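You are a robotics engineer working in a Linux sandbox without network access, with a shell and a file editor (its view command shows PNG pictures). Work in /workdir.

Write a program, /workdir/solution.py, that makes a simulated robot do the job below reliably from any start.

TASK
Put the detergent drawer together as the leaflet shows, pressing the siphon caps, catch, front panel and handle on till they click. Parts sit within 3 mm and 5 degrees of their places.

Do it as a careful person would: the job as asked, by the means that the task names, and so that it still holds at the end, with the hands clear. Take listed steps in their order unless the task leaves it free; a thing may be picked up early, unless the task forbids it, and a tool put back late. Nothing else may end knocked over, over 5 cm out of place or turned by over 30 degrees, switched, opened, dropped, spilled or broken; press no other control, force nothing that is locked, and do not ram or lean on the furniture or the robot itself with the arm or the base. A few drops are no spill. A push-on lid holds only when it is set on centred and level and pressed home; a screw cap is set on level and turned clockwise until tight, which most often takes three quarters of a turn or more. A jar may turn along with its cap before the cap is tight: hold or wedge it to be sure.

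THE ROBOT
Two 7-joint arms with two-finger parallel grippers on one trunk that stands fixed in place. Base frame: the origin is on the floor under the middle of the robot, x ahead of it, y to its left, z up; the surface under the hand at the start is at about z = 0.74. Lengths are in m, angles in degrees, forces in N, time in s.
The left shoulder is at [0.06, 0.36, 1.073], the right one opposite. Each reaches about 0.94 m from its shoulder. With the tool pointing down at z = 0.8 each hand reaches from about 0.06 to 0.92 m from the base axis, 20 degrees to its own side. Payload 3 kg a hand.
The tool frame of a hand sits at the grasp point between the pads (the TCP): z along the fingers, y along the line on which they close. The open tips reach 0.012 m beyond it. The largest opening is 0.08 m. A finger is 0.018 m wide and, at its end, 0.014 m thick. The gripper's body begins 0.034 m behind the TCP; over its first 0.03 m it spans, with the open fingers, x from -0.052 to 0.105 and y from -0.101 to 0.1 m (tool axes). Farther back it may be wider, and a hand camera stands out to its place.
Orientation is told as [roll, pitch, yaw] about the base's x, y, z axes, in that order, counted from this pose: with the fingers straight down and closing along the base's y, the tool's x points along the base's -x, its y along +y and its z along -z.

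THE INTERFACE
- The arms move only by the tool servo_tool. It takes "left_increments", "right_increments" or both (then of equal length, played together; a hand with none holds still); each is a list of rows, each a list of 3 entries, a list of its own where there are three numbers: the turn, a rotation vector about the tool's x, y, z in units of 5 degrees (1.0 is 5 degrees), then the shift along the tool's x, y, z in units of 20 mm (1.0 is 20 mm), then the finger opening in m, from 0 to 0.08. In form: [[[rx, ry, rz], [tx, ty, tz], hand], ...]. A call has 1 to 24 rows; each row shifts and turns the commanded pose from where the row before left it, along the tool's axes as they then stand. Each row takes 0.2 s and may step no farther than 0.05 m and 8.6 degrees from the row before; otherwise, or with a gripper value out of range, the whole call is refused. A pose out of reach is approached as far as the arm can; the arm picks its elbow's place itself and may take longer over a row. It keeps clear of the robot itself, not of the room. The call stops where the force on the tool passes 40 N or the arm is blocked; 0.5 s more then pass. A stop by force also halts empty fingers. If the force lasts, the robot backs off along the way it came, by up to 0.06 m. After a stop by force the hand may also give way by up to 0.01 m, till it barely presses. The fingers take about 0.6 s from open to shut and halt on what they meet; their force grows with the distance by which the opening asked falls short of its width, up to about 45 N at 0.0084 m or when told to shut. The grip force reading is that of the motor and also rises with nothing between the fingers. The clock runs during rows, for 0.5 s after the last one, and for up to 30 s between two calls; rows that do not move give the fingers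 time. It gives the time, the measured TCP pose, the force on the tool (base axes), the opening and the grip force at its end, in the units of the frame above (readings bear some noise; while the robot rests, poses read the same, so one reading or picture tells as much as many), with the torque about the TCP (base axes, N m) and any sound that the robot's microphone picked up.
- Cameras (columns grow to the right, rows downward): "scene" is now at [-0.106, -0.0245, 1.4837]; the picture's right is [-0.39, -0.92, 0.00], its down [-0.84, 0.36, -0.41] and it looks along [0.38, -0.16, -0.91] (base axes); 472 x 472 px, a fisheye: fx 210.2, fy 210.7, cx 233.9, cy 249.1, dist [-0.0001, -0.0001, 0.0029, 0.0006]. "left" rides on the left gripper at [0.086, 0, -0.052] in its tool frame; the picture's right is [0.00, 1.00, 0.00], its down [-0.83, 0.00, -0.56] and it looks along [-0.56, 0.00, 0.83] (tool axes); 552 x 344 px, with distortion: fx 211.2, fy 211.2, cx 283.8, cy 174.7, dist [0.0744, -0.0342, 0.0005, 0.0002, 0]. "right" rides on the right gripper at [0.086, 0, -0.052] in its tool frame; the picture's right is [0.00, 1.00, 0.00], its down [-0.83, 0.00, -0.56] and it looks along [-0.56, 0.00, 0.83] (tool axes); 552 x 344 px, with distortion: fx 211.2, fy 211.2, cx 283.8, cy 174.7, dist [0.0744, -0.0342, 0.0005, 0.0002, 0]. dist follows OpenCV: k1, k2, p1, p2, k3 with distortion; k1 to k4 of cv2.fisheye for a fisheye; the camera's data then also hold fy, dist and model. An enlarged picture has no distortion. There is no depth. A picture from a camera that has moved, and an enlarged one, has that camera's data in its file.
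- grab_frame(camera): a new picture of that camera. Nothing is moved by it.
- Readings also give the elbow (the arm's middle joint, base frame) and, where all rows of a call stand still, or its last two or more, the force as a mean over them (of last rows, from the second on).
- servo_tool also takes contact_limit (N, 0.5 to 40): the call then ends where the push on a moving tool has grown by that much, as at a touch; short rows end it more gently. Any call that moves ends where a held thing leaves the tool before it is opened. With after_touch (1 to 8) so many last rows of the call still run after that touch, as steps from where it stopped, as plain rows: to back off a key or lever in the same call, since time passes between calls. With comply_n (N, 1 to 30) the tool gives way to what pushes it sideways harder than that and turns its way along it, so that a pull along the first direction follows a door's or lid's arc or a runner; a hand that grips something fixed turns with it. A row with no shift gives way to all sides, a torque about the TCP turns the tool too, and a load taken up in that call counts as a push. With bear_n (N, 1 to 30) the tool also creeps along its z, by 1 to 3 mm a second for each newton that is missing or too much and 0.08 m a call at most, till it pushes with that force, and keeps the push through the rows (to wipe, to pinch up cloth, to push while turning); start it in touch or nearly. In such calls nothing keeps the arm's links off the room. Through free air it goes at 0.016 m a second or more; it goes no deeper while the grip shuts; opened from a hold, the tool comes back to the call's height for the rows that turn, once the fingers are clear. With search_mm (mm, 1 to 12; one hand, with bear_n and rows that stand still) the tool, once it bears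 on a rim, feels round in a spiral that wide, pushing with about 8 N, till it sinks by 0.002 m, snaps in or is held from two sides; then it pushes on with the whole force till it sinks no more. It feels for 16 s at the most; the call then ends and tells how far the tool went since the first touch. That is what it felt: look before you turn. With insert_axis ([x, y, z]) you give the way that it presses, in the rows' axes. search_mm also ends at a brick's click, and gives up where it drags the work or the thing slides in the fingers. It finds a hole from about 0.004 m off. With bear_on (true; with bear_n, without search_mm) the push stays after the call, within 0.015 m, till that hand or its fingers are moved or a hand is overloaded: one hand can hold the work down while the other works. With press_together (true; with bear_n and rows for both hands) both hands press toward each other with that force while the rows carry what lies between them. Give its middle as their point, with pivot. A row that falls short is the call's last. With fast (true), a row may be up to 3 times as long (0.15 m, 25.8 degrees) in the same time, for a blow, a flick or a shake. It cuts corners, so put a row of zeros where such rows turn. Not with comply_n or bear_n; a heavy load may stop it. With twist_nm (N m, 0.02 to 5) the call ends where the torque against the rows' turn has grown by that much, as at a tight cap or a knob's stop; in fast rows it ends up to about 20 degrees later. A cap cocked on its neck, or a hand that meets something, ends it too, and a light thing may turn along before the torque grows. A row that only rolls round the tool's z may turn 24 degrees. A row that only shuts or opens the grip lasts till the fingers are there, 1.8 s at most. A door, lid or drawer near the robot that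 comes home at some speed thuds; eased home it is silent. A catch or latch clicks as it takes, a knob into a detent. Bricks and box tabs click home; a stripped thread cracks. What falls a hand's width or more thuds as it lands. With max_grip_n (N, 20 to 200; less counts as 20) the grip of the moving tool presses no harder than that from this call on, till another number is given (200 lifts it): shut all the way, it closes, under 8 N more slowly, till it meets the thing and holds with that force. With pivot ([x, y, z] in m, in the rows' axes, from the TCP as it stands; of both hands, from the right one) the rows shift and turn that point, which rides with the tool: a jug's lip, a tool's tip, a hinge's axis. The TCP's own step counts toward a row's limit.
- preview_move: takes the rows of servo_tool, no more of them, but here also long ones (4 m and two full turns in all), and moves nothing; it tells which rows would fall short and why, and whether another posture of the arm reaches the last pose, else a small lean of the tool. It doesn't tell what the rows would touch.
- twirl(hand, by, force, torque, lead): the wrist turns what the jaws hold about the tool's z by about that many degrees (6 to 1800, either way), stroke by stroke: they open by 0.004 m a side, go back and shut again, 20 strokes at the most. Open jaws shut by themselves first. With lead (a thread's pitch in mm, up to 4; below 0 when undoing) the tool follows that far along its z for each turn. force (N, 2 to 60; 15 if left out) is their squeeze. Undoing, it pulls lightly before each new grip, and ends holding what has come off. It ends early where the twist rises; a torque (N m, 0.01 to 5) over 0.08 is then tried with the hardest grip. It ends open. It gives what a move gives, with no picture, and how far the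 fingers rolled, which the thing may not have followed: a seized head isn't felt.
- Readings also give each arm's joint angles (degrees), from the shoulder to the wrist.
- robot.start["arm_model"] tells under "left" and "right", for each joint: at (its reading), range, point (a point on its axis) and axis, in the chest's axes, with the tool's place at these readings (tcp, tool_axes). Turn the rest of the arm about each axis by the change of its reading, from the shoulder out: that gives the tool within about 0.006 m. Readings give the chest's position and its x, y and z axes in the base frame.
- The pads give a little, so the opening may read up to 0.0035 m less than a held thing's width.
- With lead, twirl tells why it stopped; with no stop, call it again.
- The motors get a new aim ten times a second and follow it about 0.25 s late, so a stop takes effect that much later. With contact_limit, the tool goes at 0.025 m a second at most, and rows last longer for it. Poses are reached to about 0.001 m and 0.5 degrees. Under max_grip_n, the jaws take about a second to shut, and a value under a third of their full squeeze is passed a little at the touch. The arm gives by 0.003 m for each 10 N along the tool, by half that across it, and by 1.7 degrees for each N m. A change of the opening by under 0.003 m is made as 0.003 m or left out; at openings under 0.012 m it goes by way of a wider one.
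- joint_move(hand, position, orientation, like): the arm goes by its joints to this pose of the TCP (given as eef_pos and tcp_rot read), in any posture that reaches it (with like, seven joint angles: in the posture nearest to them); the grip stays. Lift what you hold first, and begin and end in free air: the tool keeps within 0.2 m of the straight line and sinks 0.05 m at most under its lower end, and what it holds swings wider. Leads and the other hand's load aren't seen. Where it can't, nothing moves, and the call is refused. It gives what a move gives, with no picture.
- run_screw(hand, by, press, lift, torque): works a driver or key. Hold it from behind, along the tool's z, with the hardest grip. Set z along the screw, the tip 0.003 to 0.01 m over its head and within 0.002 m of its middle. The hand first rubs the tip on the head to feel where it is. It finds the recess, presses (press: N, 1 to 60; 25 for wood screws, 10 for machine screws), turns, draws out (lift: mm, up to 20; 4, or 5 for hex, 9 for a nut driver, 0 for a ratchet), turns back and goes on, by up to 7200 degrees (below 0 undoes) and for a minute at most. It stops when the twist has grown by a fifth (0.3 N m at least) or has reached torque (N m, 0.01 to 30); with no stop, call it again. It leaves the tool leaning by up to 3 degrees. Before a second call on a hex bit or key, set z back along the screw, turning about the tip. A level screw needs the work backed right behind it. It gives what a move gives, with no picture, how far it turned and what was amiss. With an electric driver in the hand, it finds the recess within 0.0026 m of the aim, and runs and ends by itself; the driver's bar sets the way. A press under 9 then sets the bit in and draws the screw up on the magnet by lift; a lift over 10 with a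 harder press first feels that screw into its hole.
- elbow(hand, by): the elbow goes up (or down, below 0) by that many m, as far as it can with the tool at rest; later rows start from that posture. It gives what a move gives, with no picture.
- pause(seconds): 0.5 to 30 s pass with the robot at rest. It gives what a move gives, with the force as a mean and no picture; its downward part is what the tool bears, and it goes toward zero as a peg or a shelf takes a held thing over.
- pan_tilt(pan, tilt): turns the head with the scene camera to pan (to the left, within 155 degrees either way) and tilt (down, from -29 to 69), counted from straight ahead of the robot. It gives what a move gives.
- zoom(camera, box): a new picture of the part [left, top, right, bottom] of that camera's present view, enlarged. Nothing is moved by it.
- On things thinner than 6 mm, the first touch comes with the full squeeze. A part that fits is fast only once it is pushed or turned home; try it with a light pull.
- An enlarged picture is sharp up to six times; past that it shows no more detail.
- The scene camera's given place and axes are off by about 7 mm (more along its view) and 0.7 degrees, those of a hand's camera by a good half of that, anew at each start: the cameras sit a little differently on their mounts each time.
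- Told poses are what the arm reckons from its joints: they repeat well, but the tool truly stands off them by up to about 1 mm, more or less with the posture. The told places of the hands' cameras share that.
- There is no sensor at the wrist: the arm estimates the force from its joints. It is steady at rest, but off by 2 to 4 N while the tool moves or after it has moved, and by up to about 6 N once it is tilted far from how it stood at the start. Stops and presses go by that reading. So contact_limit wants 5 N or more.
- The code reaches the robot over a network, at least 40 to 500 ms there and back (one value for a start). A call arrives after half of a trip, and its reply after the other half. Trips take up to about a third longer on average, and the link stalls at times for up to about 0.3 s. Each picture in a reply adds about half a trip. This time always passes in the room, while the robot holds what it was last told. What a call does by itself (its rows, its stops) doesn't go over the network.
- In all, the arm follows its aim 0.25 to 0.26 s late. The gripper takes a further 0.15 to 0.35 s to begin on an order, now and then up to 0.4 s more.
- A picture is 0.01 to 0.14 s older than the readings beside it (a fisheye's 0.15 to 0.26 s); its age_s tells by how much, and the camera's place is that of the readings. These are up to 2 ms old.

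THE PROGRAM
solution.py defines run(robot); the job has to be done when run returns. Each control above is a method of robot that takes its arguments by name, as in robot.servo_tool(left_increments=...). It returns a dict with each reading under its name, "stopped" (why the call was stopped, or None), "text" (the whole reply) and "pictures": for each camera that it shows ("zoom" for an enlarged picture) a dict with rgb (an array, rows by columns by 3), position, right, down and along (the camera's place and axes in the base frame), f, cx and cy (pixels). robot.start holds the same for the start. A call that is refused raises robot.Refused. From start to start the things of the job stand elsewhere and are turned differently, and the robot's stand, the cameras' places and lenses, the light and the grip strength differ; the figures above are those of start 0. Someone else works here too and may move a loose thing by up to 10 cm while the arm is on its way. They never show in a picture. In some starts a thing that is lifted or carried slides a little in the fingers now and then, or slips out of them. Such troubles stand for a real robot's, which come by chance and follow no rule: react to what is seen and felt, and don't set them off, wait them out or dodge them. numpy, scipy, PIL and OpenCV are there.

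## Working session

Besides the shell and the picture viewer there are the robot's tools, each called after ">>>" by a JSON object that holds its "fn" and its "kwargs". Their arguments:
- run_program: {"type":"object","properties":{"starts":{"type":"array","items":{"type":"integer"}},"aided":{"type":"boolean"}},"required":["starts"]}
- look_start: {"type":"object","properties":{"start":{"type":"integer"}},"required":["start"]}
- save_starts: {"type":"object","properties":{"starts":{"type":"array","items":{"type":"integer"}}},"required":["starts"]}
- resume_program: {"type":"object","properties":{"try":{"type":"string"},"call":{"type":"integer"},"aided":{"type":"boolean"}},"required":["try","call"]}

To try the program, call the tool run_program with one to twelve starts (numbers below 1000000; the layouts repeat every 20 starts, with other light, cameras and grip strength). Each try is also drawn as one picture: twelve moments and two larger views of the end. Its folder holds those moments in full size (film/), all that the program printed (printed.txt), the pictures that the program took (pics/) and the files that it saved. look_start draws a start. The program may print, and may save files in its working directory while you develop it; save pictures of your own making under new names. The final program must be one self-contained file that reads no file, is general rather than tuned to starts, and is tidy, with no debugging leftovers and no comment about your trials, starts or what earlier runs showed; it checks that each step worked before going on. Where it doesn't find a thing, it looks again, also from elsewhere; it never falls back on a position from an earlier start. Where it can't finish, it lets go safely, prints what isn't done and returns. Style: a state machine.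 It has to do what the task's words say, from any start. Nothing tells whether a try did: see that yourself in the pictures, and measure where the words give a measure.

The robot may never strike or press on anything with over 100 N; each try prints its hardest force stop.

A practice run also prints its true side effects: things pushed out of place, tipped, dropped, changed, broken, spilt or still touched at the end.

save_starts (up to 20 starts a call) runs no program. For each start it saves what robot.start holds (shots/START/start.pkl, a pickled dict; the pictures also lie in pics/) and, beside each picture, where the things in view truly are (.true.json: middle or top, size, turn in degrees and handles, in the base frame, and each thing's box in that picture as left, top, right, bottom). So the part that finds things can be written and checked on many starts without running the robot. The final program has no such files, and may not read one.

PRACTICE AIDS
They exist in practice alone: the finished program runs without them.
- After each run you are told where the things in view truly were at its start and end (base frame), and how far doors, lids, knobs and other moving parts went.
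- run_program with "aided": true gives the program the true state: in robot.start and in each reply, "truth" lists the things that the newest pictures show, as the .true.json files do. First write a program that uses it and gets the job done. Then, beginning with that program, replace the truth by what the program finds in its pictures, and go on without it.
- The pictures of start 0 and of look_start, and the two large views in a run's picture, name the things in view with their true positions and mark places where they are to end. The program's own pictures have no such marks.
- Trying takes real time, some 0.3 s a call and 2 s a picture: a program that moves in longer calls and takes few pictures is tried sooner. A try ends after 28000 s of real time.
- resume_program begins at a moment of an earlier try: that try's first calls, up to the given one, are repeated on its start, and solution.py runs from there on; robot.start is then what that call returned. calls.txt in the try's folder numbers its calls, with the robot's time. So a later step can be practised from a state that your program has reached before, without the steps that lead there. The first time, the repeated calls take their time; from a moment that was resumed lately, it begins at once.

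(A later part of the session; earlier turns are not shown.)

```bash
cd /workdir && cat src/37_search.py src/40_arms.py src/50_world.py
```

```text
class Clues:
    """The signs of a fallen part in one view: its colour and the edges that nothing known accounts for.
    The view is laid flat on the table, so that a point shows where the ray from the eye through it lands."""
    SLANTS = 8

    def __init__(self, view, colour, known, place):
        self.eye = view.pose()[:3, 3]
        alike = [body for body in known if body.shape.colour == colour]
        self.chart = chart = Chart([view], alike, place[:2], (0.25, 0.25), 1.4 * MM, 2 * MM)
        points = np.dstack([chart.grid, np.full(chart.grid.shape[:2], TABLE)])
        self.colour = np.nan_to_num(2 * chart.layers(colour)[0] - 1)

        share = [np.max([body.blocks(row, self.eye) for body in known], 0) for row in np.array_split(points[::2, ::2].reshape(-1, 3), 8)]
        share = np.concatenate(share).reshape(points[::2, ::2].shape[:2]).repeat(2, 0).repeat(2, 1)[:len(points), :len(points)]
        pixels, depth = view.project(points)
        seen = view.inside(pixels, 3) & (depth > 0.02) & (view.sample(pixels, view.covered([], 0)) == 0)
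        self.floor = np.where(seen, TABLE + share * (self.eye[2] - TABLE) - 3 * MM, np.inf)

        flat = np.log(view.sample(pixels))
        slope = [cv2.Sobel(flat, cv2.CV_32F, *order).mean(2) / 4 for order in ((0, 1), (1, 0))]
        steep, slant = np.hypot(*slope), np.arctan2(slope[1], slope[0]) + np.pi / 2
        strength = seen * (steep > 0.75 * cv2.dilate(steep, np.ones((5, 5)))) * steep ** 2 / (steep ** 2 + 0.08 ** 2)
        explained = np.zeros_like(steep)
        for trace in traces_of_all(known, view):
            ends = [trace.world + side * trace.body.shape.tangents[trace.index] @ trace.body.pose[:3, :3].T * trace.length for side in (-0.5, 0.5)]
            cv2.polylines(explained, np.round(self.cells(np.stack(ends, 1))[..., ::-1]).astype(np.int32), False, 1.0, 2)
        self.edges = {}
        for reach in (5, 2):
            layers = [(strength * (1 - explained) * np.cos(slant - k * np.pi / self.SLANTS) ** 8).astype(np.float32) for k in range(self.SLANTS)]
            grown = [cv2.dilate(layer, np.ones((reach + 1 - reach % 2,) * 2)) for layer in layers]
            self.edges[reach] = np.array([cv2.GaussianBlur(layer, (0, 0), reach / 2) for layer in grown])

    def cells(self, points):
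        rays = points - self.eye.astype(points.dtype)
        stretch = np.float32(TABLE - self.eye[2]) / np.minimum(rays[..., 2:], -0.01)
        return (rays[..., :2] * stretch + (self.eye[:2] - self.chart.grid[0, 0]).astype(points.dtype)) / self.chart.cell

    def lookup(self, points):
        """The cells in which the points show, and whether nothing known hides them."""
        cells = self.cells(points)
        rows, columns = np.moveaxis((cells + 0.5).astype(np.int32).clip(0, len(self.floor) - 1), -1, 0)
        return cells, (rows, columns), points[..., 2] > self.floor[rows, columns]


def traces_of_all(bodies, view):
    return [trace for body in bodies for trace in traces_of(body, [view], bodies, 0.0)]


class Search:
    """Finds a part that may lie in any way, by trying many poses and improving the best ones."""

    def __init__(self, shape, views, known, place):
        self.shape, self.place, self.random = shape, place, np.random.default_rng(0)
        self.clues = [Clues(view, shape.colour, known, place) for view in views]
        self.faces, self.normals, self.area = shape.surface(110, self.random)
        sharp = np.flatnonzero(shape.sharp)
        self.edges = sharp[np.linspace(0, len(sharp) - 1, 90).astype(int)]
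        self.length = shape.step * len(sharp) / 90

    def merits(self, rotations, centres, reach):
        """For each pose, the area (m2) of the clues that speak for it, less those against it."""
        shape, turned = self.shape, rotations.transpose(0, 2, 1).astype(np.float32)

        def placed(points):
            return (points - shape.middle).astype(np.float32) @ turned + centres[:, None].astype(np.float32)
        faces, edges = placed(self.faces), placed(shape.points[self.edges])
        onward = placed(shape.points[self.edges] + 3 * MM * shape.tangents[self.edges])
        merit = -np.maximum(TABLE - edges[..., 2].min(1), 0) * shape.radius * 2 * len(self.clues)
        for clue in self.clues:
            toward = unit(((clue.eye - centres)[:, None] @ rotations)[:, 0]).astype(np.float32)
            _, index, shown = clue.lookup(faces)
            merit = merit + self.area * (shown * clue.colour[index] * np.maximum(toward @ self.normals.T, 0)).sum(1)
            cells, index, shown = clue.lookup(edges)
            along = clue.cells(onward) - cells
            slant = np.round(np.arctan2(along[..., 1], along[..., 0]) * clue.SLANTS / np.pi).astype(int) % clue.SLANTS
            rim = (toward @ shape.one[self.edges].T > 0) != (toward @ shape.two[self.edges].T > 0)
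            merit = merit + 8 * MM * self.length * (shown * rim * (clue.edges[reach][slant, *index] - 0.15)).sum(1)
        return merit

    def guesses(self):
        """The poses found, as bodies, the best first."""
        random, radius, count = self.random, self.shape.radius, 8000
        spots = np.r_[self.place[:2], TABLE] + random.uniform((-0.15, -0.15, 0), (0.15, 0.15, 0.075), (200000, 3))
        promise = 0.0
        for clue in self.clues:
            _, index, shown = clue.lookup(spots)
            promise = promise + np.where(shown, clue.colour[index], -0.15)
        weights = np.exp(8 * np.minimum(promise / len(self.clues), 0.5))
        centres = random.choice(spots, count, p=weights / weights.sum()) + random.normal(0, 0.1 * radius, (count, 3))
        rotations = Rotation.random(count, random).as_matrix()
        merits = self.merits(rotations, centres, 5)
        for kept, stride, reach in ((300, 0.25, 5), (120, 0.12, 5), (60, 0.06, 5), (40, 0.03, 2)):
            best = np.argsort(-merits)[:kept]
            rotations, centres = rotations[best], centres[best]
            for _ in range(7):
                steps = random.normal(0, stride, (kept, 8, 6)) * random.uniform(0.2, 1, (kept, 8, 1)) * (np.arange(8) > 0)[:, None]
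                rotations = Rotation.from_rotvec(steps[..., 3:].reshape(-1, 3)).as_matrix() @ rotations.repeat(8, 0)
                centres = (centres[:, None] + 0.5 * radius * steps[..., :3]).reshape(-1, 3)
                merits = self.merits(rotations, centres, reach)
                best = merits.reshape(kept, 8).argmax(1) + 8 * np.arange(kept)
                rotations, centres, merits = rotations[best], centres[best], merits[best]
        poses = np.tile(np.eye(4), (len(merits), 1, 1))
        poses[:, :3, :3], poses[:, :3, 3] = rotations, centres - rotations @ self.shape.middle
        return [Body(self.shape, poses[i]) for i in np.argsort(-merits)]


# ---------------------------------------------------------------- the arms

DOWN = turn("y", 180)
CAMERA_IN_TOOL = np.array([0.086, 0.0, -0.052])
OPEN, SHUT = 0.08, 0.8 * MM
PAD, TIP = 3.5 * MM, 12.3 * MM      # how far the pads' middle and the fingertips lie beyond the TCP
HAND_BALLS = np.array([(0, 0, -210, 75), (0, 0, -130, 60), (0, 60, -70, 55), (0, -60, -70, 55),
                       (90, 0, -65, 40), (0, 0, 0, 60)]) * MM


def tool_pose(position, yaw, pitch=0.0):
    return shift(*position) @ turn("z", yaw) @ DOWN @ turn("y", pitch)


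@functools.cache
def hand_shape(opening_mm, whole):
    """The fingers in the tool frame; with the gripper, camera and wrist if the whole hand is wanted."""
    g = opening_mm / 2
    tip = box((-9.5, 9.5), (g, g + 14), (-5, 12.3))
    shank = prism([(g + 6, -5), (g + 14, -5), (g + 25, -23), (g + 25, -34), (g + 10, -34), (g + 10, -20)], "x", (-10.5, 10.5))
    palm = prism(mirrored([(20, -34), (32, -70), (32, -105)]), "y", (-103, 103))
    camera = prism([(76, -60), (94, -46), (114, -72), (96, -87)], "y", (-21, 21))
    bracket = prism([(88, -66), (88, -80), (30, -102), (30, -86)], "y", (-10, 10))
    plug = box((-53, -28), (-22, 22), (-88, -41))
    wrist = round_piece([(48, -105), (48, -260)], sides=8)
    return Shape(both(tip, "y") + both(shank, "y") + [palm, camera, bracket, plug, wrist] * whole, step=8.0)


def hand_body(pose, opening, whole=True):
    return Body(hand_shape(round(opening / MM), whole), pose)


def clearance(body, others, limit=0.03):
    """About how far the body stays from the others, told up to the limit."""
    least, centre = limit, body.centre()
    for other in others:
        if np.linalg.norm(other.centre() - centre) - other.shape.radius - body.shape.radius < least:
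            for a, b in ((body.shape, other.shape), (other.shape, body.shape)):
                relative = inv(other.pose) @ body.pose if a is body.shape else inv(body.pose) @ other.pose
                points = apply(relative, a.outline)
                points = points[((points > b.low - least) & (points < b.high + least)).all(1)]
                if len(points):
                    least = min(least, b.distance(points).min())
            if least < 0:
                break
    return least


class Slipped(Exception):
    """A hand has lost what it held."""


class Arm:
    """One arm: its readings, its kinematics and its basic moves."""

    def __init__(self, rig, name):
        self.rig, self.name, self.lens = rig, name, Lens()
        self.side = 1 if name == "left" else -1
        model, chest = rig.readings["arm_model"][name], np.array(rig.readings["chest position"])
        self.axes, self.joint_points = unit(np.array(model["axis"])), np.array(model["point"]) + chest
        self.rest, self.limits = np.radians(model["at"]), np.array(model["range"])
        self.rest_tool = shift(*(model["tcp"] + chest))
        self.rest_tool[:3, :3] = np.array(model["tool_axes"]).T
        self.shoulder = self.joint_points[0]
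        self.parking = tool_pose((0.42, 0.5 * self.side, 1.05), 0)
        self.read()
        self.aim, self.opening, self.load, self.sight = self.pose, OPEN, None, None

    def read(self):
        def reading(what):
            return np.array(self.rig.readings[f"{self.name}_{what}"], float)
        self.pose = shift(*reading("eef_pos"))
        self.pose[:3, :3] = Rotation.from_euler("xyz", reading("tcp_rot"), degrees=True).as_matrix() @ DOWN[:3, :3]
        self.width, self.joints = float(reading("grip_width")), reading("joint angles")

    def hand(self, whole=True):
        return hand_body(self.pose, self.width, whole)

    def bearing(self, point):
        return np.degrees(np.arctan2(point[..., 1] - self.shoulder[1], point[..., 0] - self.shoulder[0]))

    def distance_to(self, point):
        return np.linalg.norm((np.asarray(point) - self.shoulder)[..., :2], axis=-1)

    def lean_and_yaw(self, poses):
        """Splits orientations into a lean (rotation vector) and a yaw counted the way the wrist can turn."""
        along = poses[..., :3, 2]
        axis = np.stack([along[..., 1], -along[..., 0], 0 * along[..., 0]], -1)
        lean = unit(axis) * np.arccos(np.clip(-along[..., 2:], -1, 1))
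        ahead = Rotation.from_rotvec(-lean).apply(-poses[..., :3, 0])
        lowest = self.bearing(poses[..., :3, 3]) - 45 * self.side - 180
        return lean, (np.degrees(np.arctan2(ahead[..., 1], ahead[..., 0])) - lowest) % 360 + lowest

    def _chain(self, joints):
        rotation, position = np.tile(np.eye(3), (len(joints), 1, 1)), np.zeros((len(joints), 3))
        axes, points = [], []
        for axis, point, angle in zip(self.axes, self.joint_points, (joints - self.rest).T):
            axes.append(rotation @ axis)
            points.append(rotation @ point + position)
            cross = np.cross(np.eye(3), axis)
            angle = angle[:, None, None]
            rotation = rotation @ (np.eye(3) + np.sin(angle) * cross + (1 - np.cos(angle)) * (cross @ cross))
            position = points[-1] - rotation @ point
        tip = rotation @ self.rest_tool[:3, 3] + position
        return tip, rotation @ self.rest_tool[:3, :3], np.stack(axes, 1), np.stack(points, 1)

    def solve(self, poses):
        """Joint angles with the elbow up for each pose, and a strain that grows toward the arm's limits."""
        poses = np.asarray(poses).reshape(-1, 4, 4)
        bearing = self.bearing(poses[:, :3, 3])
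        joints = np.tile([0.0, 15, 0, 120, 0, 45, 0], (len(poses), 1))
        joints[:, 0], joints[:, 6] = -self.side * bearing, self.side * (self.lean_and_yaw(poses)[1] - bearing)
        joints, ease = np.radians(joints), np.array([1, 1, 0.1, 1, 1, 1, 1])
        low, high = np.radians(np.maximum(self.limits[:, 0], [-180, -180, -180, 30, -180, -180, -360])), np.radians(self.limits[:, 1])
        for _ in range(22):
            tip, rotation, axes, points = self._chain(joints)
            miss = np.c_[poses[:, :3, 3] - tip, 0.1 * np.cross(rotation, poses[:, :3, :3], axis=1).sum(2)]
            slope = np.concatenate([np.cross(axes, tip[:, None] - points), 0.2 * axes], 2) * ease[:, None]
            square = slope.transpose(0, 2, 1) @ slope + 2e-4 * np.eye(6)
            step = (slope @ np.linalg.solve(square, miss[..., None]))[..., 0] * ease
            joints = np.clip(joints + step / np.maximum(1, np.abs(step).max(1, keepdims=True) / 0.4), low, high)
        joints = np.degrees(joints)
        easy = np.array([[-120, 120], [-35, 75], [-90, 90], [58, 148], [-85, 85], [18, 150], [-185, 95]])
        beyond = np.maximum(np.maximum(easy[:, 0] - joints, joints - easy[:, 1]), 0)
        cramped = np.maximum(np.array([0.32, TABLE + 0.2]) - points[:, 5, ::2], 0)
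        strain = ((beyond / 12) ** 2).sum(1) + ((cramped / (0.05, 0.02)) ** 2).sum(1)
        return joints, np.where(np.linalg.norm(miss, axis=1) < 1.5 * MM, strain, np.inf)

    def balls(self, joints):
        """Centres and radii of balls that enclose the forearm, the hand and its load at these joint angles."""
        tip, rotation, _, points = self._chain(np.radians(np.atleast_2d(joints)))
        forearm = np.stack([points[:, 3] * (1 - s) + points[:, 5] * s for s in (0, 0.33, 0.66, 1)], 1)
        hand = HAND_BALLS
        if self.load:
            shape = self.load.shape
            hand = np.vstack([hand, np.c_[apply(self.load.local, box(*zip(shape.low, shape.high))), np.full(8, 0.015)]])
        centres = np.concatenate([forearm, tip[:, None] + hand[:, :3] @ rotation.transpose(0, 2, 1)], 1)
        return centres, np.r_[np.full(4, 0.075), hand[:, 3]]

    def apart(self, joints):
        """How far this arm stays from the other one at each of these postures."""
        other = self.rig.other(self)
        (mine, radii), (theirs, other_radii) = self.balls(joints), other.balls(other.joints)
        return (np.linalg.norm(mine[:, :, None] - theirs[0], axis=-1) - radii[:, None] - other_radii).min((1, 2))

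    def between(self, start, goal, step=0.045, angle=8.0):
        """Poses from start to goal along a straight line, the goal included."""
        (lean_a, yaw_a), (lean_b, yaw_b) = self.lean_and_yaw(start), self.lean_and_yaw(goal)
        distance, direct = gap(start, goal)
        if direct < 10:
            yaw_b = yaw_a + (yaw_b - yaw_a + 180) % 360 - 180
        swing = np.hypot(yaw_b - yaw_a, np.degrees(np.linalg.norm(lean_b - lean_a))) * 1.05
        count = max(1, int(np.ceil(max(distance / step, swing / angle))))
        return [twist(np.r_[start[:3, 3] + (goal - start)[:3, 3] * s, lean_a + (lean_b - lean_a) * s])
                @ turn("z", yaw_a + (yaw_b - yaw_a) * s) @ DOWN for s in np.arange(1, count + 1) / count]

    def play(self, poses, **options):
        """Sends the poses as rows. Returns why they were stopped, or None."""
        for first in range(0, len(poses), 24):
            path = [self.aim] + poses[first:first + 24]
            steps = [untwist(inv(a) @ b) for a, b in itertools.pairwise(path)]
            rows = [[(np.degrees(s[3:]) / 5).tolist(), (s[:3] / 0.02).tolist(), self.opening] for s in steps]
            stopped = self.rig.call("servo_tool", **{f"{self.name}_increments": rows}, **options)["stopped"]
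            self.aim = path[-1]
            if stopped:
                passed = [a @ twist(step * s) for a, step in zip(path, steps) for s in np.linspace(0, 1, 12)]
                self.aim = min(passed, key=lambda pose: np.dot(gap(pose, self.pose), (1, MM)))
            distance, angle = gap(self.aim, self.pose)
            strayed = (distance > 0.012 or angle > 5) and (stopped or not options)
            if strayed or "now the measured one" in (stopped or ""):
                self.aim, stopped = self.pose, stopped or "fell short"
            self.rig.check_loads()
            if stopped:
                return stopped
        return None

    def glide(self, goal, step=0.045, **options):
        return self.play(self.between(self.aim, goal, step), **options)

    def home_in(self, goal):
        """A short move through free air that also makes up for a drift between the aim and the tool."""
        for _ in range(3):
            if stopped := self.glide(goal, 0.02):
                return stopped
            distance, angle = gap(goal, self.pose)
            near = distance < 0.9 * MM and angle < 0.45
            self.aim = self.aim @ twist(untwist(inv(self.aim) @ self.pose) * (0.25 if near else 0.8))
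            if near:
                break
        return None

    def lower(self, goal, limit, step=2.5 * MM):
        """A slow move that ends at a touch. Returns how far above the goal the tool then stands."""
        self.glide(goal, step, contact_limit=limit)
        if gap(self.aim, self.pose)[0] > 5 * MM:
            self.glide(self.pose)
        return self.pose[2, 3] - goal[2, 3]

    def grip(self, opening):
        self.opening = float(np.clip(opening, 0, OPEN))
        self.play([self.aim] * 2)

    def drift(self):
        """How far the joints are from the easy posture for the present pose."""
        return np.abs(self.solve(self.aim)[0][0] - self.joints).max()

    def unfold(self, goal):
        """Goes by the joints to the easy posture at a pose high above the table."""
        angles = Rotation.from_matrix(goal[:3, :3] @ DOWN[:3, :3]).as_euler("xyz", degrees=True)
        with contextlib.suppress(self.rig.robot.Refused):
            self.rig.call("joint_move", hand=self.name, position=goal[:3, 3].tolist(),
                          orientation=angles.tolist(), like=self.solve(goal)[0][0].tolist())
            self.aim = self.pose

    def look(self, points=None):
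        """A new view: the whole picture, or enlarged so that it just holds the points."""
        self.rig.check_loads()
        hands = [arm.hand(whole=arm is not self) for arm in self.rig.arms]
        if points is not None and self.sight:
            whole, pose = self.sight
            pixels = np.clip(whole.project(apply(pose @ inv(self.pose), points))[0], 0, whole.size)
            size = whole.size * np.clip(((np.ptp(pixels, axis=0) + 6) / whole.size).max(), 1 / 6, 1)
            corner = np.clip((pixels.min(0) + pixels.max(0) - size) / 2, 0, whole.size - size)
            if size[0] < 0.92 * whole.size[0]:
                frame = np.round(np.r_[corner, corner + size]).astype(int).tolist()
                return View(self.rig.call("zoom", camera=self.name, box=frame)["pictures"]["zoom"], self.lens, hands)
        view = View(self.rig.call("grab_frame", camera=self.name)["pictures"][self.name], self.lens, hands)
        self.sight = view, self.pose
        return view


class Rig:
    """The robot: its latest readings, its two arms and the clicks that it has heard."""

    def __init__(self, robot):
        self.robot, self.readings, self.clicks = robot, dict(robot.start), 0
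        self.arms = [Arm(self, name) for name in HANDS]

    def call(self, control, **arguments):
        reply = getattr(self.robot, control)(**arguments)
        self.readings.update(reply)
        for arm in self.arms:
            arm.read()
        self.clicks += bool(re.search(r"heard:.*(snap|click)", reply["text"]))
        return reply

    def check_loads(self):
        if any(arm.load and arm.width < SHUT for arm in self.arms):
            raise Slipped

    def other(self, arm):
        return self.arms[1 - self.arms.index(arm)]


# ---------------------------------------------------------------- what is where

@dataclass(eq=False)
class Step:
    """One step of the leaflet, with its part once that has been found."""
    name: str
    seat: np.ndarray
    places: list                # things near which to search while the part is missing
    part: Body = None
    askew: bool = False         # whether the part lies on other things rather than on the table
    doubtful: bool = False      # whether the part might also lie another way round
    views: list = ()            # close views of the part since it was last touched
    pushes: int = 0             # how often the part has been pushed since it was last lifted
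    done: bool = False

    @property
    def kind(self):
        return KINDS[self.name]

    def put(self, part, askew=False):
        self.part, self.askew, self.doubtful, self.views = part, askew, False, []


def on_mat(across, yaw):
    """The doubt about a thing that is known to rest on the table."""
    return spread(across, 0.01, 0.01, yaw)


class World:
    """The things on the table, as last seen."""

    def __init__(self):
        self.shell, self.holder = Body(SHAPES["shell"], np.eye(4)), Body(SHAPES["holder"], np.eye(4))
        self.leaflet, self.table = [], None
        self.steps = [Step(name, seat, [self.shell, self.holder]) for name, seat in LEAFLET]
        for step in self.steps:
            step.put(Body(step.kind.shape, step.kind.stand, self.holder) if step.kind.is_plate else None)

    def parts(self, carrier):
        return [step.part for step in self.steps if step.part and step.part.carrier is carrier]

    def drawer(self):
        return [self.shell] + self.parts(self.shell)

    def known(self, but=()):
        """The modelled things that are not in a hand."""
        bodies = self.drawer() + [self.holder] + self.parts(self.holder) + self.parts(None) + self.leaflet
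        return [body for body in bodies if body not in but]

    def obstacles(self, but=()):
        return self.known(but) + self.table.clutter if self.table else self.leaflet

    def find_fixtures(self, views):
        """Finds the leaflet, the shell and the holder, and which way they face. Returns whether it could."""
        if leaflet := find_leaflet(views):
            self.leaflet = [leaflet]
        known = list(self.leaflet)
        for name, body in (("shell", self.shell), ("holder", self.holder)):
            found = find_box(name, views, known)
            if found is None:
                return False
            group = [body] + self.parts(body)

            def merit(pose):
                body.pose = pose
                return sum(fit(Body(b.shape, b.pose), [view], spread(5, 2, 0.3, 2), known + [g for g in group if g is not b], 20)
                           for view in views for b in group)
            body.pose = max((found.pose, found.pose @ turn("z", 180)), key=merit)
            known += group
            fit(body, views, on_mat(4, 2), known)
        return True

    def settle(self, views, lenses=()):
        """Fits the fixtures, and the lenses if given, to views of the shell. Returns how well each view suits."""
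        for view in views:
            pin(view, self.shell, spread(5, 3, 0.4, 1), self.known())
        doubts = {body: on_mat(3, 1) for body in (self.shell, self.holder)}
        doubts |= {plate: spread(1, 0.5, 0.5, 0.5) for plate in self.parts(self.holder)}
        adjust(doubts, views, self.known(), lenses, (2 * MM, 1 * MM, 0.5 * MM, 0, 0))
        return [edge_score(self.shell, [view], self.known())[0] for view in views]

    def take_stock(self, views):
        """Finds the parts that rest on the table. Returns whether all parts are accounted for."""
        loose = [step for step in self.steps if step.part is None or not (step.part.carrier or step.askew)]
        loose.sort(key=lambda step: (step.kind.shape.colour == WHITE, step.part is None))
        for step in loose:
            if step.part:
                self.lose(step)
        self.table = Table(views, self.known())
        for step in loose:
            step.put(next(iter(spot(step.kind, views, self.known(), self.table)), None))
        self.table = Table(views, self.known())
        return all(step.part for step in self.steps)

    def sight(self, fixture, views, held=()):
        """Measures the shell or the holder anew. Returns whether it is still about where it was."""
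        fixture.pose = level = on_table(*fixture.pose[:2, 3], heading(fixture.pose))
        seen = fit(fixture, views, spread(3, 0.3, 0.05, 1.5), self.known() + list(held)) > 0.25
        if not seen:
            fixture.pose = level
        return seen

    def confirm(self, views, place):
        """Whether the shell and the holder still stand where they did, as far as they are near the place."""
        return all(self.sight(fixture, views) for fixture in (self.shell, self.holder)
                   if np.linalg.norm((fixture.centre() - place)[:2]) < 0.22)

    def examine(self, step, view):
        """Measures a step's part in a close view before it is taken. Returns whether it was seen."""
        kind, part, others = step.kind, step.part, self.known(but=[step.part])
        if part.carrier or step.askew:
            return fit(part, [view], spread(1.5, 0.5, 0.7, 0.7), others) > 0.25
        choices = kind.distinct(spot(kind, [view], others, self.table, part.centre()), 4) + [Body(part.shape, part.pose)]
        choices = [body for body in choices if fit(body, [view], spread(3, 0.2, 0.1, 8), others) > 0.3]
        if not choices:
            return False
        step.views = [view] + step.views[:3]
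        merits = {body: support(body, step.views, others) for body in choices}
        best, *rivals = kind.distinct(sorted(choices, key=merits.get, reverse=True), 2)
        step.doubtful = any(merits[rival] > 0.75 * merits[best] for rival in rivals)
        part.pose = kind.nearest(best.pose, part.pose)
        return True

    def lose(self, step):
        """Forgets a part that isn't where it should be."""
        step.places = [Body(step.part.shape, step.part.pose), self.shell, self.holder]
        step.put(None)

    def depth_in_guides(self, step, pose):
        """The step's seat as the part at this pose would take it, and how far above that it is; None if it is off its guides."""
        local = inv(self.shell.pose) @ pose
        seat = step.kind.nearest(step.seat, local)
        *aside, above = (local - seat)[:3, 3]
        upright = gap(local, seat)[1] < (20 if step.name == "cap" else 4)
        return (seat, above) if upright and np.linalg.norm(aside) < 2.5 * MM and above > -3 * MM else None

    def find(self, step, views, place):
        """Finds a missing part near the place, however it lies. Returns whether it could."""
        kind, others, merits = step.kind, self.known(), {}
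        level = kind.distinct(spot(kind, views, others, self.table, place), 4)

        def weigh(bodies):
            for body in bodies:
                doubt = spread(3, 0.2, 0.1, 8) if body in level else spread(3, 3, 4, 4)
                if np.linalg.norm((body.centre() - place)[:2]) < 0.2 and fit(body, views, doubt, others, 20) > 0.3:
                    if clearance(body, others) > -2.5 * MM or self.depth_in_guides(step, body.pose):
                        merits[body] = support(body, views, others) * (1.1 if body in level else 1)
        weigh(level + kind.distinct(Search(kind.shape, views, others, place).guesses(), 8))
        weigh(Body(kind.shape, raised(self.shell.pose @ step.seat, by * MM)) for by in (0, 6, 12))
        if kind.is_plate:
            weigh(Body(kind.shape, self.holder.pose @ kind.stand @ shift(by * MM)) for by in range(-36, 37, 12))
        if not merits:
            return False
        about = max(merits, key=merits.get).pose @ shift(*kind.shape.middle)
        weigh(Body(kind.shape, about @ turn(axis, 180) @ shift(*-kind.shape.middle)) for axis in "xyz")
        best = max(merits, key=merits.get)
        step.put(best, best not in level)
        step.views = views
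        self.table.clutter = [heap for heap in self.table.clutter if clearance(best, [heap]) > 0]
        seat, above = self.depth_in_guides(step, best.pose) or (None, np.inf)
        if above < (kind.loose if step.pushes < 2 else 3) * MM:
            best.carrier, best.local = self.shell, seat
        return True
```

```bash
cd /workdir && cat src/60_planner.py
```

```text
# ---------------------------------------------------------------- planning

SLACK = 12 * MM     # how much wider than a part the fingers open
HOVER = 0.06        # the height over a grasp from which the hand looks and comes down
CRUISE = 0.11       # the height over the table that hands and loads keep while they travel
PLAIN = 16          # a plain hold leans by no more than this from the part's own upright
CLOSING = {"x": turn("z", 90), "y": np.eye(4), "z": turn("x", 90)}


@dataclass(eq=False)
class Move:
    """One arm takes a body and lets go of it somewhere else."""
    arm: Arm
    body: Body
    hold: np.ndarray            # the tool in the body's frame
    ease: np.ndarray            # how the tool stands off that till the fingers close and turn the body
    width: float
    cost: float
    goal: np.ndarray = None     # the body's pose on release; None if it goes to its seat
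    rest: np.ndarray = None     # the pose in which it then comes to rest; for a seat, in the shell's frame
    early: float = 0.0          # how far above the seat the fingers let go

    def tool(self, back=0.0):
        """The tool's pose for taking the body, or so far back from it."""
        return backed(self.body.pose @ self.hold, back) @ self.ease


def backed(tool, by):
    """The tool drawn back as steeply as its pads can slide along what is between them."""
    return shift(*unit((0, 0, 1) - tool[:3, 1] * tool[2, 1]) * by) @ tool


def strains(arm, poses):
    """The arm's strain at each pose; equal poses are solved once."""
    _, first, index = np.unique(np.reshape(poses, (-1, 16)).round(4) + 0.0, axis=0, return_index=True, return_inverse=True)
    return arm.solve(np.array(poses)[first])[1][index.ravel()]


def strains_with_hover(arm, tools):
    return strains(arm, list(tools) + [backed(tool, HOVER) for tool in tools]).reshape(2, -1).max(0)


def has_room(tool, width, others, margin=2.5 * MM, sink=MM):
    """Whether the hand, opened for that width, fits there. Only the fingertips may touch the table."""
    hand = hand_body(tool, width + SLACK)
    heights = hand.corners()[:, 2] - TABLE
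    return heights.min() > -sink and heights[16:].min() > margin and clearance(hand, others, 3 * MM) > margin


@functools.cache
def pad_poses(kind, count):
    """Every way for the pads to meet the part at its first so many grips, each with its width and the grip's number."""
    ways = {}
    for number, (point, axis, width) in enumerate(kind.grips[:count]):
        for spin, lean, flip in itertools.product(kind.turns, np.arange(-180, 180, 7.5), (0, 180)):
            pads = turn("z", spin) @ shift(*np.array(point) * MM) @ CLOSING[axis] @ DOWN @ turn("y", lean) @ turn("z", flip)
            ways.setdefault((pads.round(5) + 0.0).tobytes(), (pads, width * MM, number))
    return list(ways.values())


def holds(kind, pose, plain):
    """The ways to take a part that stands or lies at the pose: (hold, ease, width, cost)."""
    steepest = 0.12 if abs(apply(pose, kind.shape.corners)[:, 2].min() - TABLE) < MM and not kind.is_plate else 0.88
    for local, width, number in pad_poses(kind, 1 if plain else None):
        pads = pose @ local
        if abs(pads[2, 1]) > steepest or pads[2, 2] > -0.3 or (plain and local[2, 2] > -np.cos(np.radians(PLAIN))):
            continue
        slope = np.degrees(np.arcsin(pads[2, 1]))
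        level = pads[:3, :3].T @ unit(np.cross((0, 0, 1), pads[:3, 1]))
        for eased in (0, np.clip(slope, -18, 18)) if abs(slope) > 12 else (0,):
            ease = shift(z=PAD) @ twist(np.r_[0, 0, 0, level * np.radians(eased)]) @ shift(z=-PAD)
            tool = pads @ shift(z=-PAD) @ ease
            if lean_of(tool) < 54 and tool[2, 2] < 0 and abs(slope - eased) < 45:
                thin = pads[2, 3] < TABLE + 7.2 * MM
                lowest = apply(tool, hand_shape(round((width + SLACK) / MM), False).corners)[:, 2].min()
                lift = max(0.0, TABLE + (-0.5 if thin else 2) * MM - lowest)
                for by in (lift, lift + 3 * MM) if number == 0 or (lift and not thin) else (lift,):
                    if by < (13 if thin else 8) * MM:
                        cost = (lean_of(tool) / 25) ** 2 + 80 * by + (eased / 15) ** 2 + (number > 1 and kind is not SHELL)
                        yield inv(pose) @ raised(tool, by) @ inv(ease), ease, width, cost


class Planner:
    """Chooses arms, holds, resting places, paths and points of view."""

    def __init__(self, rig, world):
        self.rig, self.world, self.most_strain = rig, world, 4

    def picks(self, kind, body, others, plain=False, most_strain=None):
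        """The moves by which an arm can take the body, the easiest first."""
        ways = list(holds(kind, body.pose, plain))
        tools = [body.pose @ hold @ ease for hold, ease, _, _ in ways]
        room = functools.cache(lambda i: has_room(tools[i], ways[i][2], others + [body]))
        moves = []
        for arm in self.rig.arms:
            if tools and arm.distance_to(body.centre()) < 1.0:
                strain = strains_with_hover(arm, tools)
                across = (min(0.0, arm.side * body.centre()[1]) / 0.2) ** 2
                moves += [Move(arm, body, *way[:3], way[3] + across + strain[i]) for i, way in enumerate(ways)
                          if strain[i] < (most_strain or self.most_strain) and room(i)]
        return sorted(moves, key=lambda move: move.cost)

    def seat_holds(self, step):
        """The plain holds with which an arm could let go of the step's part at its seat."""
        kind, world = step.kind, self.world
        seated = Body(kind.shape, raised(world.shell.pose @ step.seat, kind.loose / 2 * MM))
        if clearance(seated, world.obstacles(but=world.drawer() + [step.part]), 8 * MM) < 7 * MM:
            return []
        return self.picks(kind, seated, world.obstacles(but=[step.part]), True, 1.5)

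    def pushing(self, step):
        """A move whose arm and hold suit a push on the step's seated part, or None."""
        above = Body(step.part.shape, raised(step.part.pose, step.kind.loose * MM))
        return next(iter(self.picks(step.kind, above, self.world.obstacles(but=[step.part]), True, 6)), None)

    def reseating(self, step, move):
        """The move, amended for the way the part really sits in the hand; None if it can't be seated so."""
        others, hold = self.world.obstacles(), inv(step.part.local)
        for early in np.linspace(move.early, step.kind.loose * MM, 4):
            tool = raised(self.world.shell.pose @ move.rest @ hold, early)
            if has_room(tool, move.width, others, MM) and strains_with_hover(move.arm, [tool])[0] < 6:
                return replace(move, early=early)
        return None

    def seating(self, step, picks):
        """The best way to go on from one of these picks to the seat, or None."""
        kind, shell, others = step.kind, self.world.shell, self.world.obstacles(but=[step.part])
        seats = [step.seat @ turn("z", spin) for spin in kind.turns]
        for early in np.array([0, 0.5, 1]) * kind.loose * MM:
            options = []
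            for arm in self.rig.arms:
                ways = list(itertools.product([pick for pick in picks if pick.arm is arm][:240 // len(seats)], seats))
                tools = np.array([raised(shell.pose @ seat @ pick.hold, early) for pick, seat in ways])
                if ways:
                    across = (min(0.0, arm.side * (shell.pose @ step.seat)[1, 3]) / 0.2) ** 2
                    options += [(pick.cost + across + strain + (lean_of(tool) / 11) ** 2 + abs(yaw) / 400, tool, pick, seat)
                                for (pick, seat), tool, strain, yaw
                                in zip(ways, tools, strains_with_hover(arm, tools), arm.lean_and_yaw(tools)[1])
                                if strain < (1.5 if lean_of(tool) < PLAIN else 3) and tool[2, 2] < -0.5]
            for cost, tool, pick, seat in sorted(options, key=lambda option: option[0])[:60]:
                if has_room(tool, pick.width, others):
                    return replace(pick, cost=cost, rest=seat, early=early)
        return None

    def free_spots(self, shape, others):
        """Places on the table with room for the shape, and how much room each has to spare."""
        spots = np.array([(x, y, TABLE + 4 * MM) for x in np.arange(0.34, 0.8, 0.03) for y in np.arange(-0.57, 0.6, 0.03)])
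        spare = np.min([body.distance(spots) for body in others] + [self.world.table.inland(spots) - 0.02], 0) - shape.radius
        return spots[spare > 0.015], spare[spare > 0.015]

    def landings(self, kind, picks, attitudes):
        """The best few ways to set a part down from these picks: (cost, pick, its attitude in the hand and at rest).
        It may be let go a little askew, so that the hand leans less; a plate falls flat from any slant."""
        ways = []
        for pick, attitude, (slant, cost) in itertools.product(picks, attitudes, zip((0, 30, 60) if kind.is_plate else (0, 5, 10), (0, 1, 4))):
            tool = attitude @ pick.hold
            if tool[2, 2] < -np.cos(np.radians(55 + slant)):
                held = twist(np.r_[0, 0, 0, unit(np.cross(tool[:3, 2], (0, 0, -1))) * np.radians(slant)]) @ attitude
                ways.append((pick.cost + cost + (lean_of(held @ pick.hold) / 25) ** 2, pick, held, attitude))
        roomy = (way for way in sorted(ways, key=lambda way: way[0])
                 if has_room(resting(kind.shape, way[2], 0, 0, 0) @ way[1].hold, way[1].width, []))
        return list(itertools.islice(roomy, 5))

    def set_downs(self, step, body, picks, attitudes):
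        """Ways to go on from these picks and set the part down in one of the attitudes, handy for its seat, the best first."""
        shape, seat, others = body.shape, (self.world.shell.pose @ step.seat)[:3, 3], self.world.obstacles(but=[step.part])
        finisher = min(self.rig.arms, key=lambda arm: arm.distance_to(seat))
        spots, spare = self.free_spots(shape, others)
        options = []
        for arm in self.rig.arms:
            awkward = sum(((a.distance_to(spots) - 0.56) / 0.14) ** 2 for a in (arm, finisher)) - 20 * np.minimum(spare, 0.08)
            awkward += 1.5 * (np.linalg.norm(spots - body.centre(), axis=1) + np.linalg.norm(spots - seat, axis=1))
            tries = [(cost + awkward[i], pick, resting(shape, held, *spots[i, :2], yaw), resting(shape, attitude, *spots[i, :2], yaw))
                     for cost, pick, held, attitude in self.landings(step.kind, [p for p in picks if p.arm is arm], attitudes)
                     for i in np.argsort(awkward)[:30:3] for yaw in range(0, 360, 30)]
            if tries:
                strain = strains(arm, [goal @ pick.hold for _, pick, goal, _ in tries])
                options += [replace(pick, cost=cost + s, goal=goal, rest=rest)
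                            for (cost, pick, goal, rest), s in zip(tries, strain) if s < 2.5]
        offered = []
        for move in sorted(options, key=lambda move: move.cost):
            fresh = all(np.dot(gap(move.rest, rest), (1 / 0.08, 1 / 70)) > 1 for rest in offered)
            if fresh and has_room(move.goal @ move.hold, move.width, others):
                offered.append(move.rest)
                yield move

    def next_move(self, step, body, stops):
        """The first move of a way to the step's seat that sets the part down so many times, or None."""
        kind, others = step.kind, self.world.obstacles(but=[step.part])
        picks = self.picks(kind, body, others, plain=True) if stops == 0 else []
        if not picks and (stops or (kind.is_plate and not body.carrier)):
            picks = self.picks(kind, body, others)
        if stops == 0:
            return self.seating(step, picks)
        upright = [[np.eye(4)]] if stops == 1 and not kind.is_plate else []
        for attitudes in upright or [[rest @ turn("z", spin) for spin in kind.turns] for rest, _ in kind.rests[:2]]:
            for move in itertools.islice(self.set_downs(step, body, picks, attitudes), 6):
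                if self.next_move(step, Body(body.shape, move.rest), stops - 1):
                    return move
        return None

    def advance(self, step):
        """The next move of the step's own part, or None if there is no way as things stand."""
        kind, part = step.kind, step.part
        if not self.seat_holds(step):
            return None
        standing = kind.is_plate and (part.carrier or self.picks(kind, part, self.world.obstacles(but=[part]), plain=True))
        return next(filter(None, (self.next_move(step, part, stops) for stops in range(1 if standing else 3))), None)

    def aside(self, step, picks):
        """Ways to go on from these picks and put the step's part anywhere on the table."""
        attitudes = [rest @ turn("z", spin) for rest, _ in step.kind.rests[:2] for spin in step.kind.turns]
        return self.set_downs(step, step.part, picks, attitudes)

    def open_spot(self, arm):
        """The pose in which the arm's load, turned as it is, would touch the table at a free place."""
        load = arm.load
        spots, spare = self.free_spots(load.shape, self.world.obstacles())
        best = np.argmin(np.abs(arm.distance_to(spots) - 0.55) + 0.3 * np.linalg.norm(spots - load.centre(), axis=1)
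                         - 2 * np.minimum(spare, 0.09))
        return resting(load.shape, load.pose, *spots[best, :2], 0)

    def opens_way(self, step, body, pose):
        """Whether the step could go on if the body stood at that pose."""
        before, body.pose = body.pose, pose
        move, body.pose = self.advance(step), before
        return move is not None

    def clear_away(self, step):
        """A move that takes another loose part out of the step's way, or None."""
        for other in self.world.steps:
            part = other.part
            if other is not step and part in self.world.parts(None) and self.opens_way(step, part, raised(part.pose, -1)):
                picks = self.picks(other.kind, part, self.world.obstacles(but=[part]))
                for move in itertools.islice(self.aside(other, picks), 5):
                    if self.opens_way(step, part, move.rest):
                        return move
        return None

    def plan(self, step):
        """The next move for the step, or None. The arms stretch toward their limits only where nothing else will do."""
        for self.most_strain in (4, 16):
            if move := self.advance(step) or self.clear_away(step) or self.slide(step):
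                return move
        return None

    def reach_excess(self, shell_poses):
        """For each pose of the shell: how far the worst remaining seat lies beyond an arm's easy reach."""
        excess = []
        for step in self.world.steps:
            if not step.done:
                arms = self.rig.arms
                if step.part and step.part.carrier is self.world.holder:
                    arms = [min(arms, key=lambda arm: arm.distance_to(step.part.centre()))]
                seats = (shell_poses @ step.seat)[:, :3, 3]
                excess.append(np.min([np.abs(arm.distance_to(seats) - 0.56) - 0.16 for arm in arms], 0))
        return np.maximum(np.max(excess, 0), 0)

    def slide(self, step):
        """A move that slides the shell to where the step can be done, or None."""
        world, shell, start = self.world, self.world.shell, self.world.shell.pose
        others = world.obstacles(but=world.drawer())
        picks = [pick for pick in self.picks(SHELL, shell, world.obstacles(but=[shell])) if lean_of(pick.hold) < 24]
        shifts = np.arange(-0.22, 0.23, 0.02)
        steps = np.array(list(itertools.product(shifts, shifts, range(-90, 91, 15))))
        goals = np.array([shift(x, y) @ start @ turn("z", yaw) for x, y, yaw in steps])
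        costs = 6 * self.reach_excess(goals) + np.hypot(steps[:, 0], steps[:, 1]) + np.abs(steps[:, 2]) / 500
        tried = [np.zeros(3)]
        for i in np.argsort(costs)[:3000]:
            x, y, yaw = steps[i]
            path = (Body(shell.shape, shift(x * s, y * s) @ start @ turn("z", yaw * s)) for s in (1, 0.75, 0.5, 0.25))
            if np.linalg.norm((steps[i] - tried) / (0.035, 0.035, 20), axis=1).min() < 1 or len(tried) > 30:
                continue
            if all(world.table.inland(b.corners()).min() > 0.02 and clearance(b, others, 0.012) > 0.01 for b in path):
                tried.append(steps[i])
                pick = next((p for p in picks if strains(p.arm, [goals[i] @ p.hold])[0] < 3
                             and has_room(goals[i] @ p.hold, p.width, others)), None)
                if pick and self.opens_way(step, shell, goals[i]):
                    return replace(pick, goal=goals[i], rest=goals[i])
        return None

    def bulk(self, arm, tool):
        """The hand and its load at a pose."""
        return [hand_body(tool, arm.opening)] + ([Body(arm.load.shape, tool @ arm.load.local)] if arm.load else [])

    def headroom(self, arm, tool):
        """How far the hand and its load are above the height at which they can travel."""
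        top = max([TABLE + CRUISE] + [part.corners()[:, 2].max() + 0.02 for part in self.world.parts(None)])
        return min(body.corners()[:, 2].min() for body in self.bulk(arm, tool)) - top

    def passes_leaflet(self, arm, tool, margin):
        return all(clearance(body, self.world.leaflet, 2 * margin) > margin for body in self.bulk(arm, tool))

    def route(self, arm, goal):
        """Poses that lead up, over everything on the table and down to the goal."""
        start = arm.aim
        if np.linalg.norm((goal - start)[:2, 3]) < 0.02 and gap(start, goal)[1] < 10:
            return arm.between(start, goal)
        inward = shift(-0.09, 0, 0.02)
        for drawn_in in (False, True):
            ends = [raised(pose, max(0.0, -self.headroom(arm, pose))) for pose in (start, goal)]
            sag = max(0.0, -min(self.headroom(arm, pose) for pose in arm.between(*ends)))
            up, over = (raised(pose, sag) for pose in ends)
            stations = [start, up] + [inward @ up, inward @ over] * drawn_in + [over, goal]
            path = [pose for a, b in itertools.pairwise(stations) for pose in arm.between(a, b) + [b] * (b is up or b is over)]
            if strains(arm, path).max() < 8 and all(self.passes_leaflet(arm, pose, 0.01) for pose in path[:-1]):
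                break
        return path

    def crowds(self, arm, path):
        """Whether the path comes near the other arm."""
        return arm.apart(arm.solve(path)[0]).min() < 0.04

    def vantage(self, arm, target, distances, elevations, fault, alone=False):
        """The best tool pose for a look at the target, given what is faulty about each eye point; None if none."""
        tools = [arm.aim]
        for bearing, distance, elevation in itertools.product(range(0, 360, 20), distances, elevations):
            eye = target + apply(turn("z", bearing) @ turn("y", -elevation), (distance, 0, 0))
            tool = tool_pose((0, 0, 0), bearing + 180, np.clip(elevation - 54, -12, 25))
            tools.append(shift(*(eye - apply(tool, CAMERA_IN_TOOL))) @ tool)
        joints, strain = arm.solve(tools)
        usable = (strain < 1.5) & (alone | (arm.apart(joints) > 0.05))
        sight = unit(apply(inv(arm.aim), target) - CAMERA_IN_TOOL)
        usable[0] &= abs(sight[1]) < 0.15 and -0.9 < sight[0] < 0
        costs = {}
        for i in np.flatnonzero(usable):
            if self.headroom(arm, tools[i]) > 0 and self.passes_leaflet(arm, tools[i], 0.03):
                distance, angle = gap(tools[i], arm.aim)
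                costs[i] = fault(apply(tools[i], CAMERA_IN_TOOL)) + strain[i] + 0.5 * distance + angle / 600 + 0.15 * (i > 0)
        for i in sorted(costs, key=costs.get)[:6]:
            if i == 0 or alone or not self.crowds(arm, self.route(arm, tools[i])):
                return tools[i]
        return None
```

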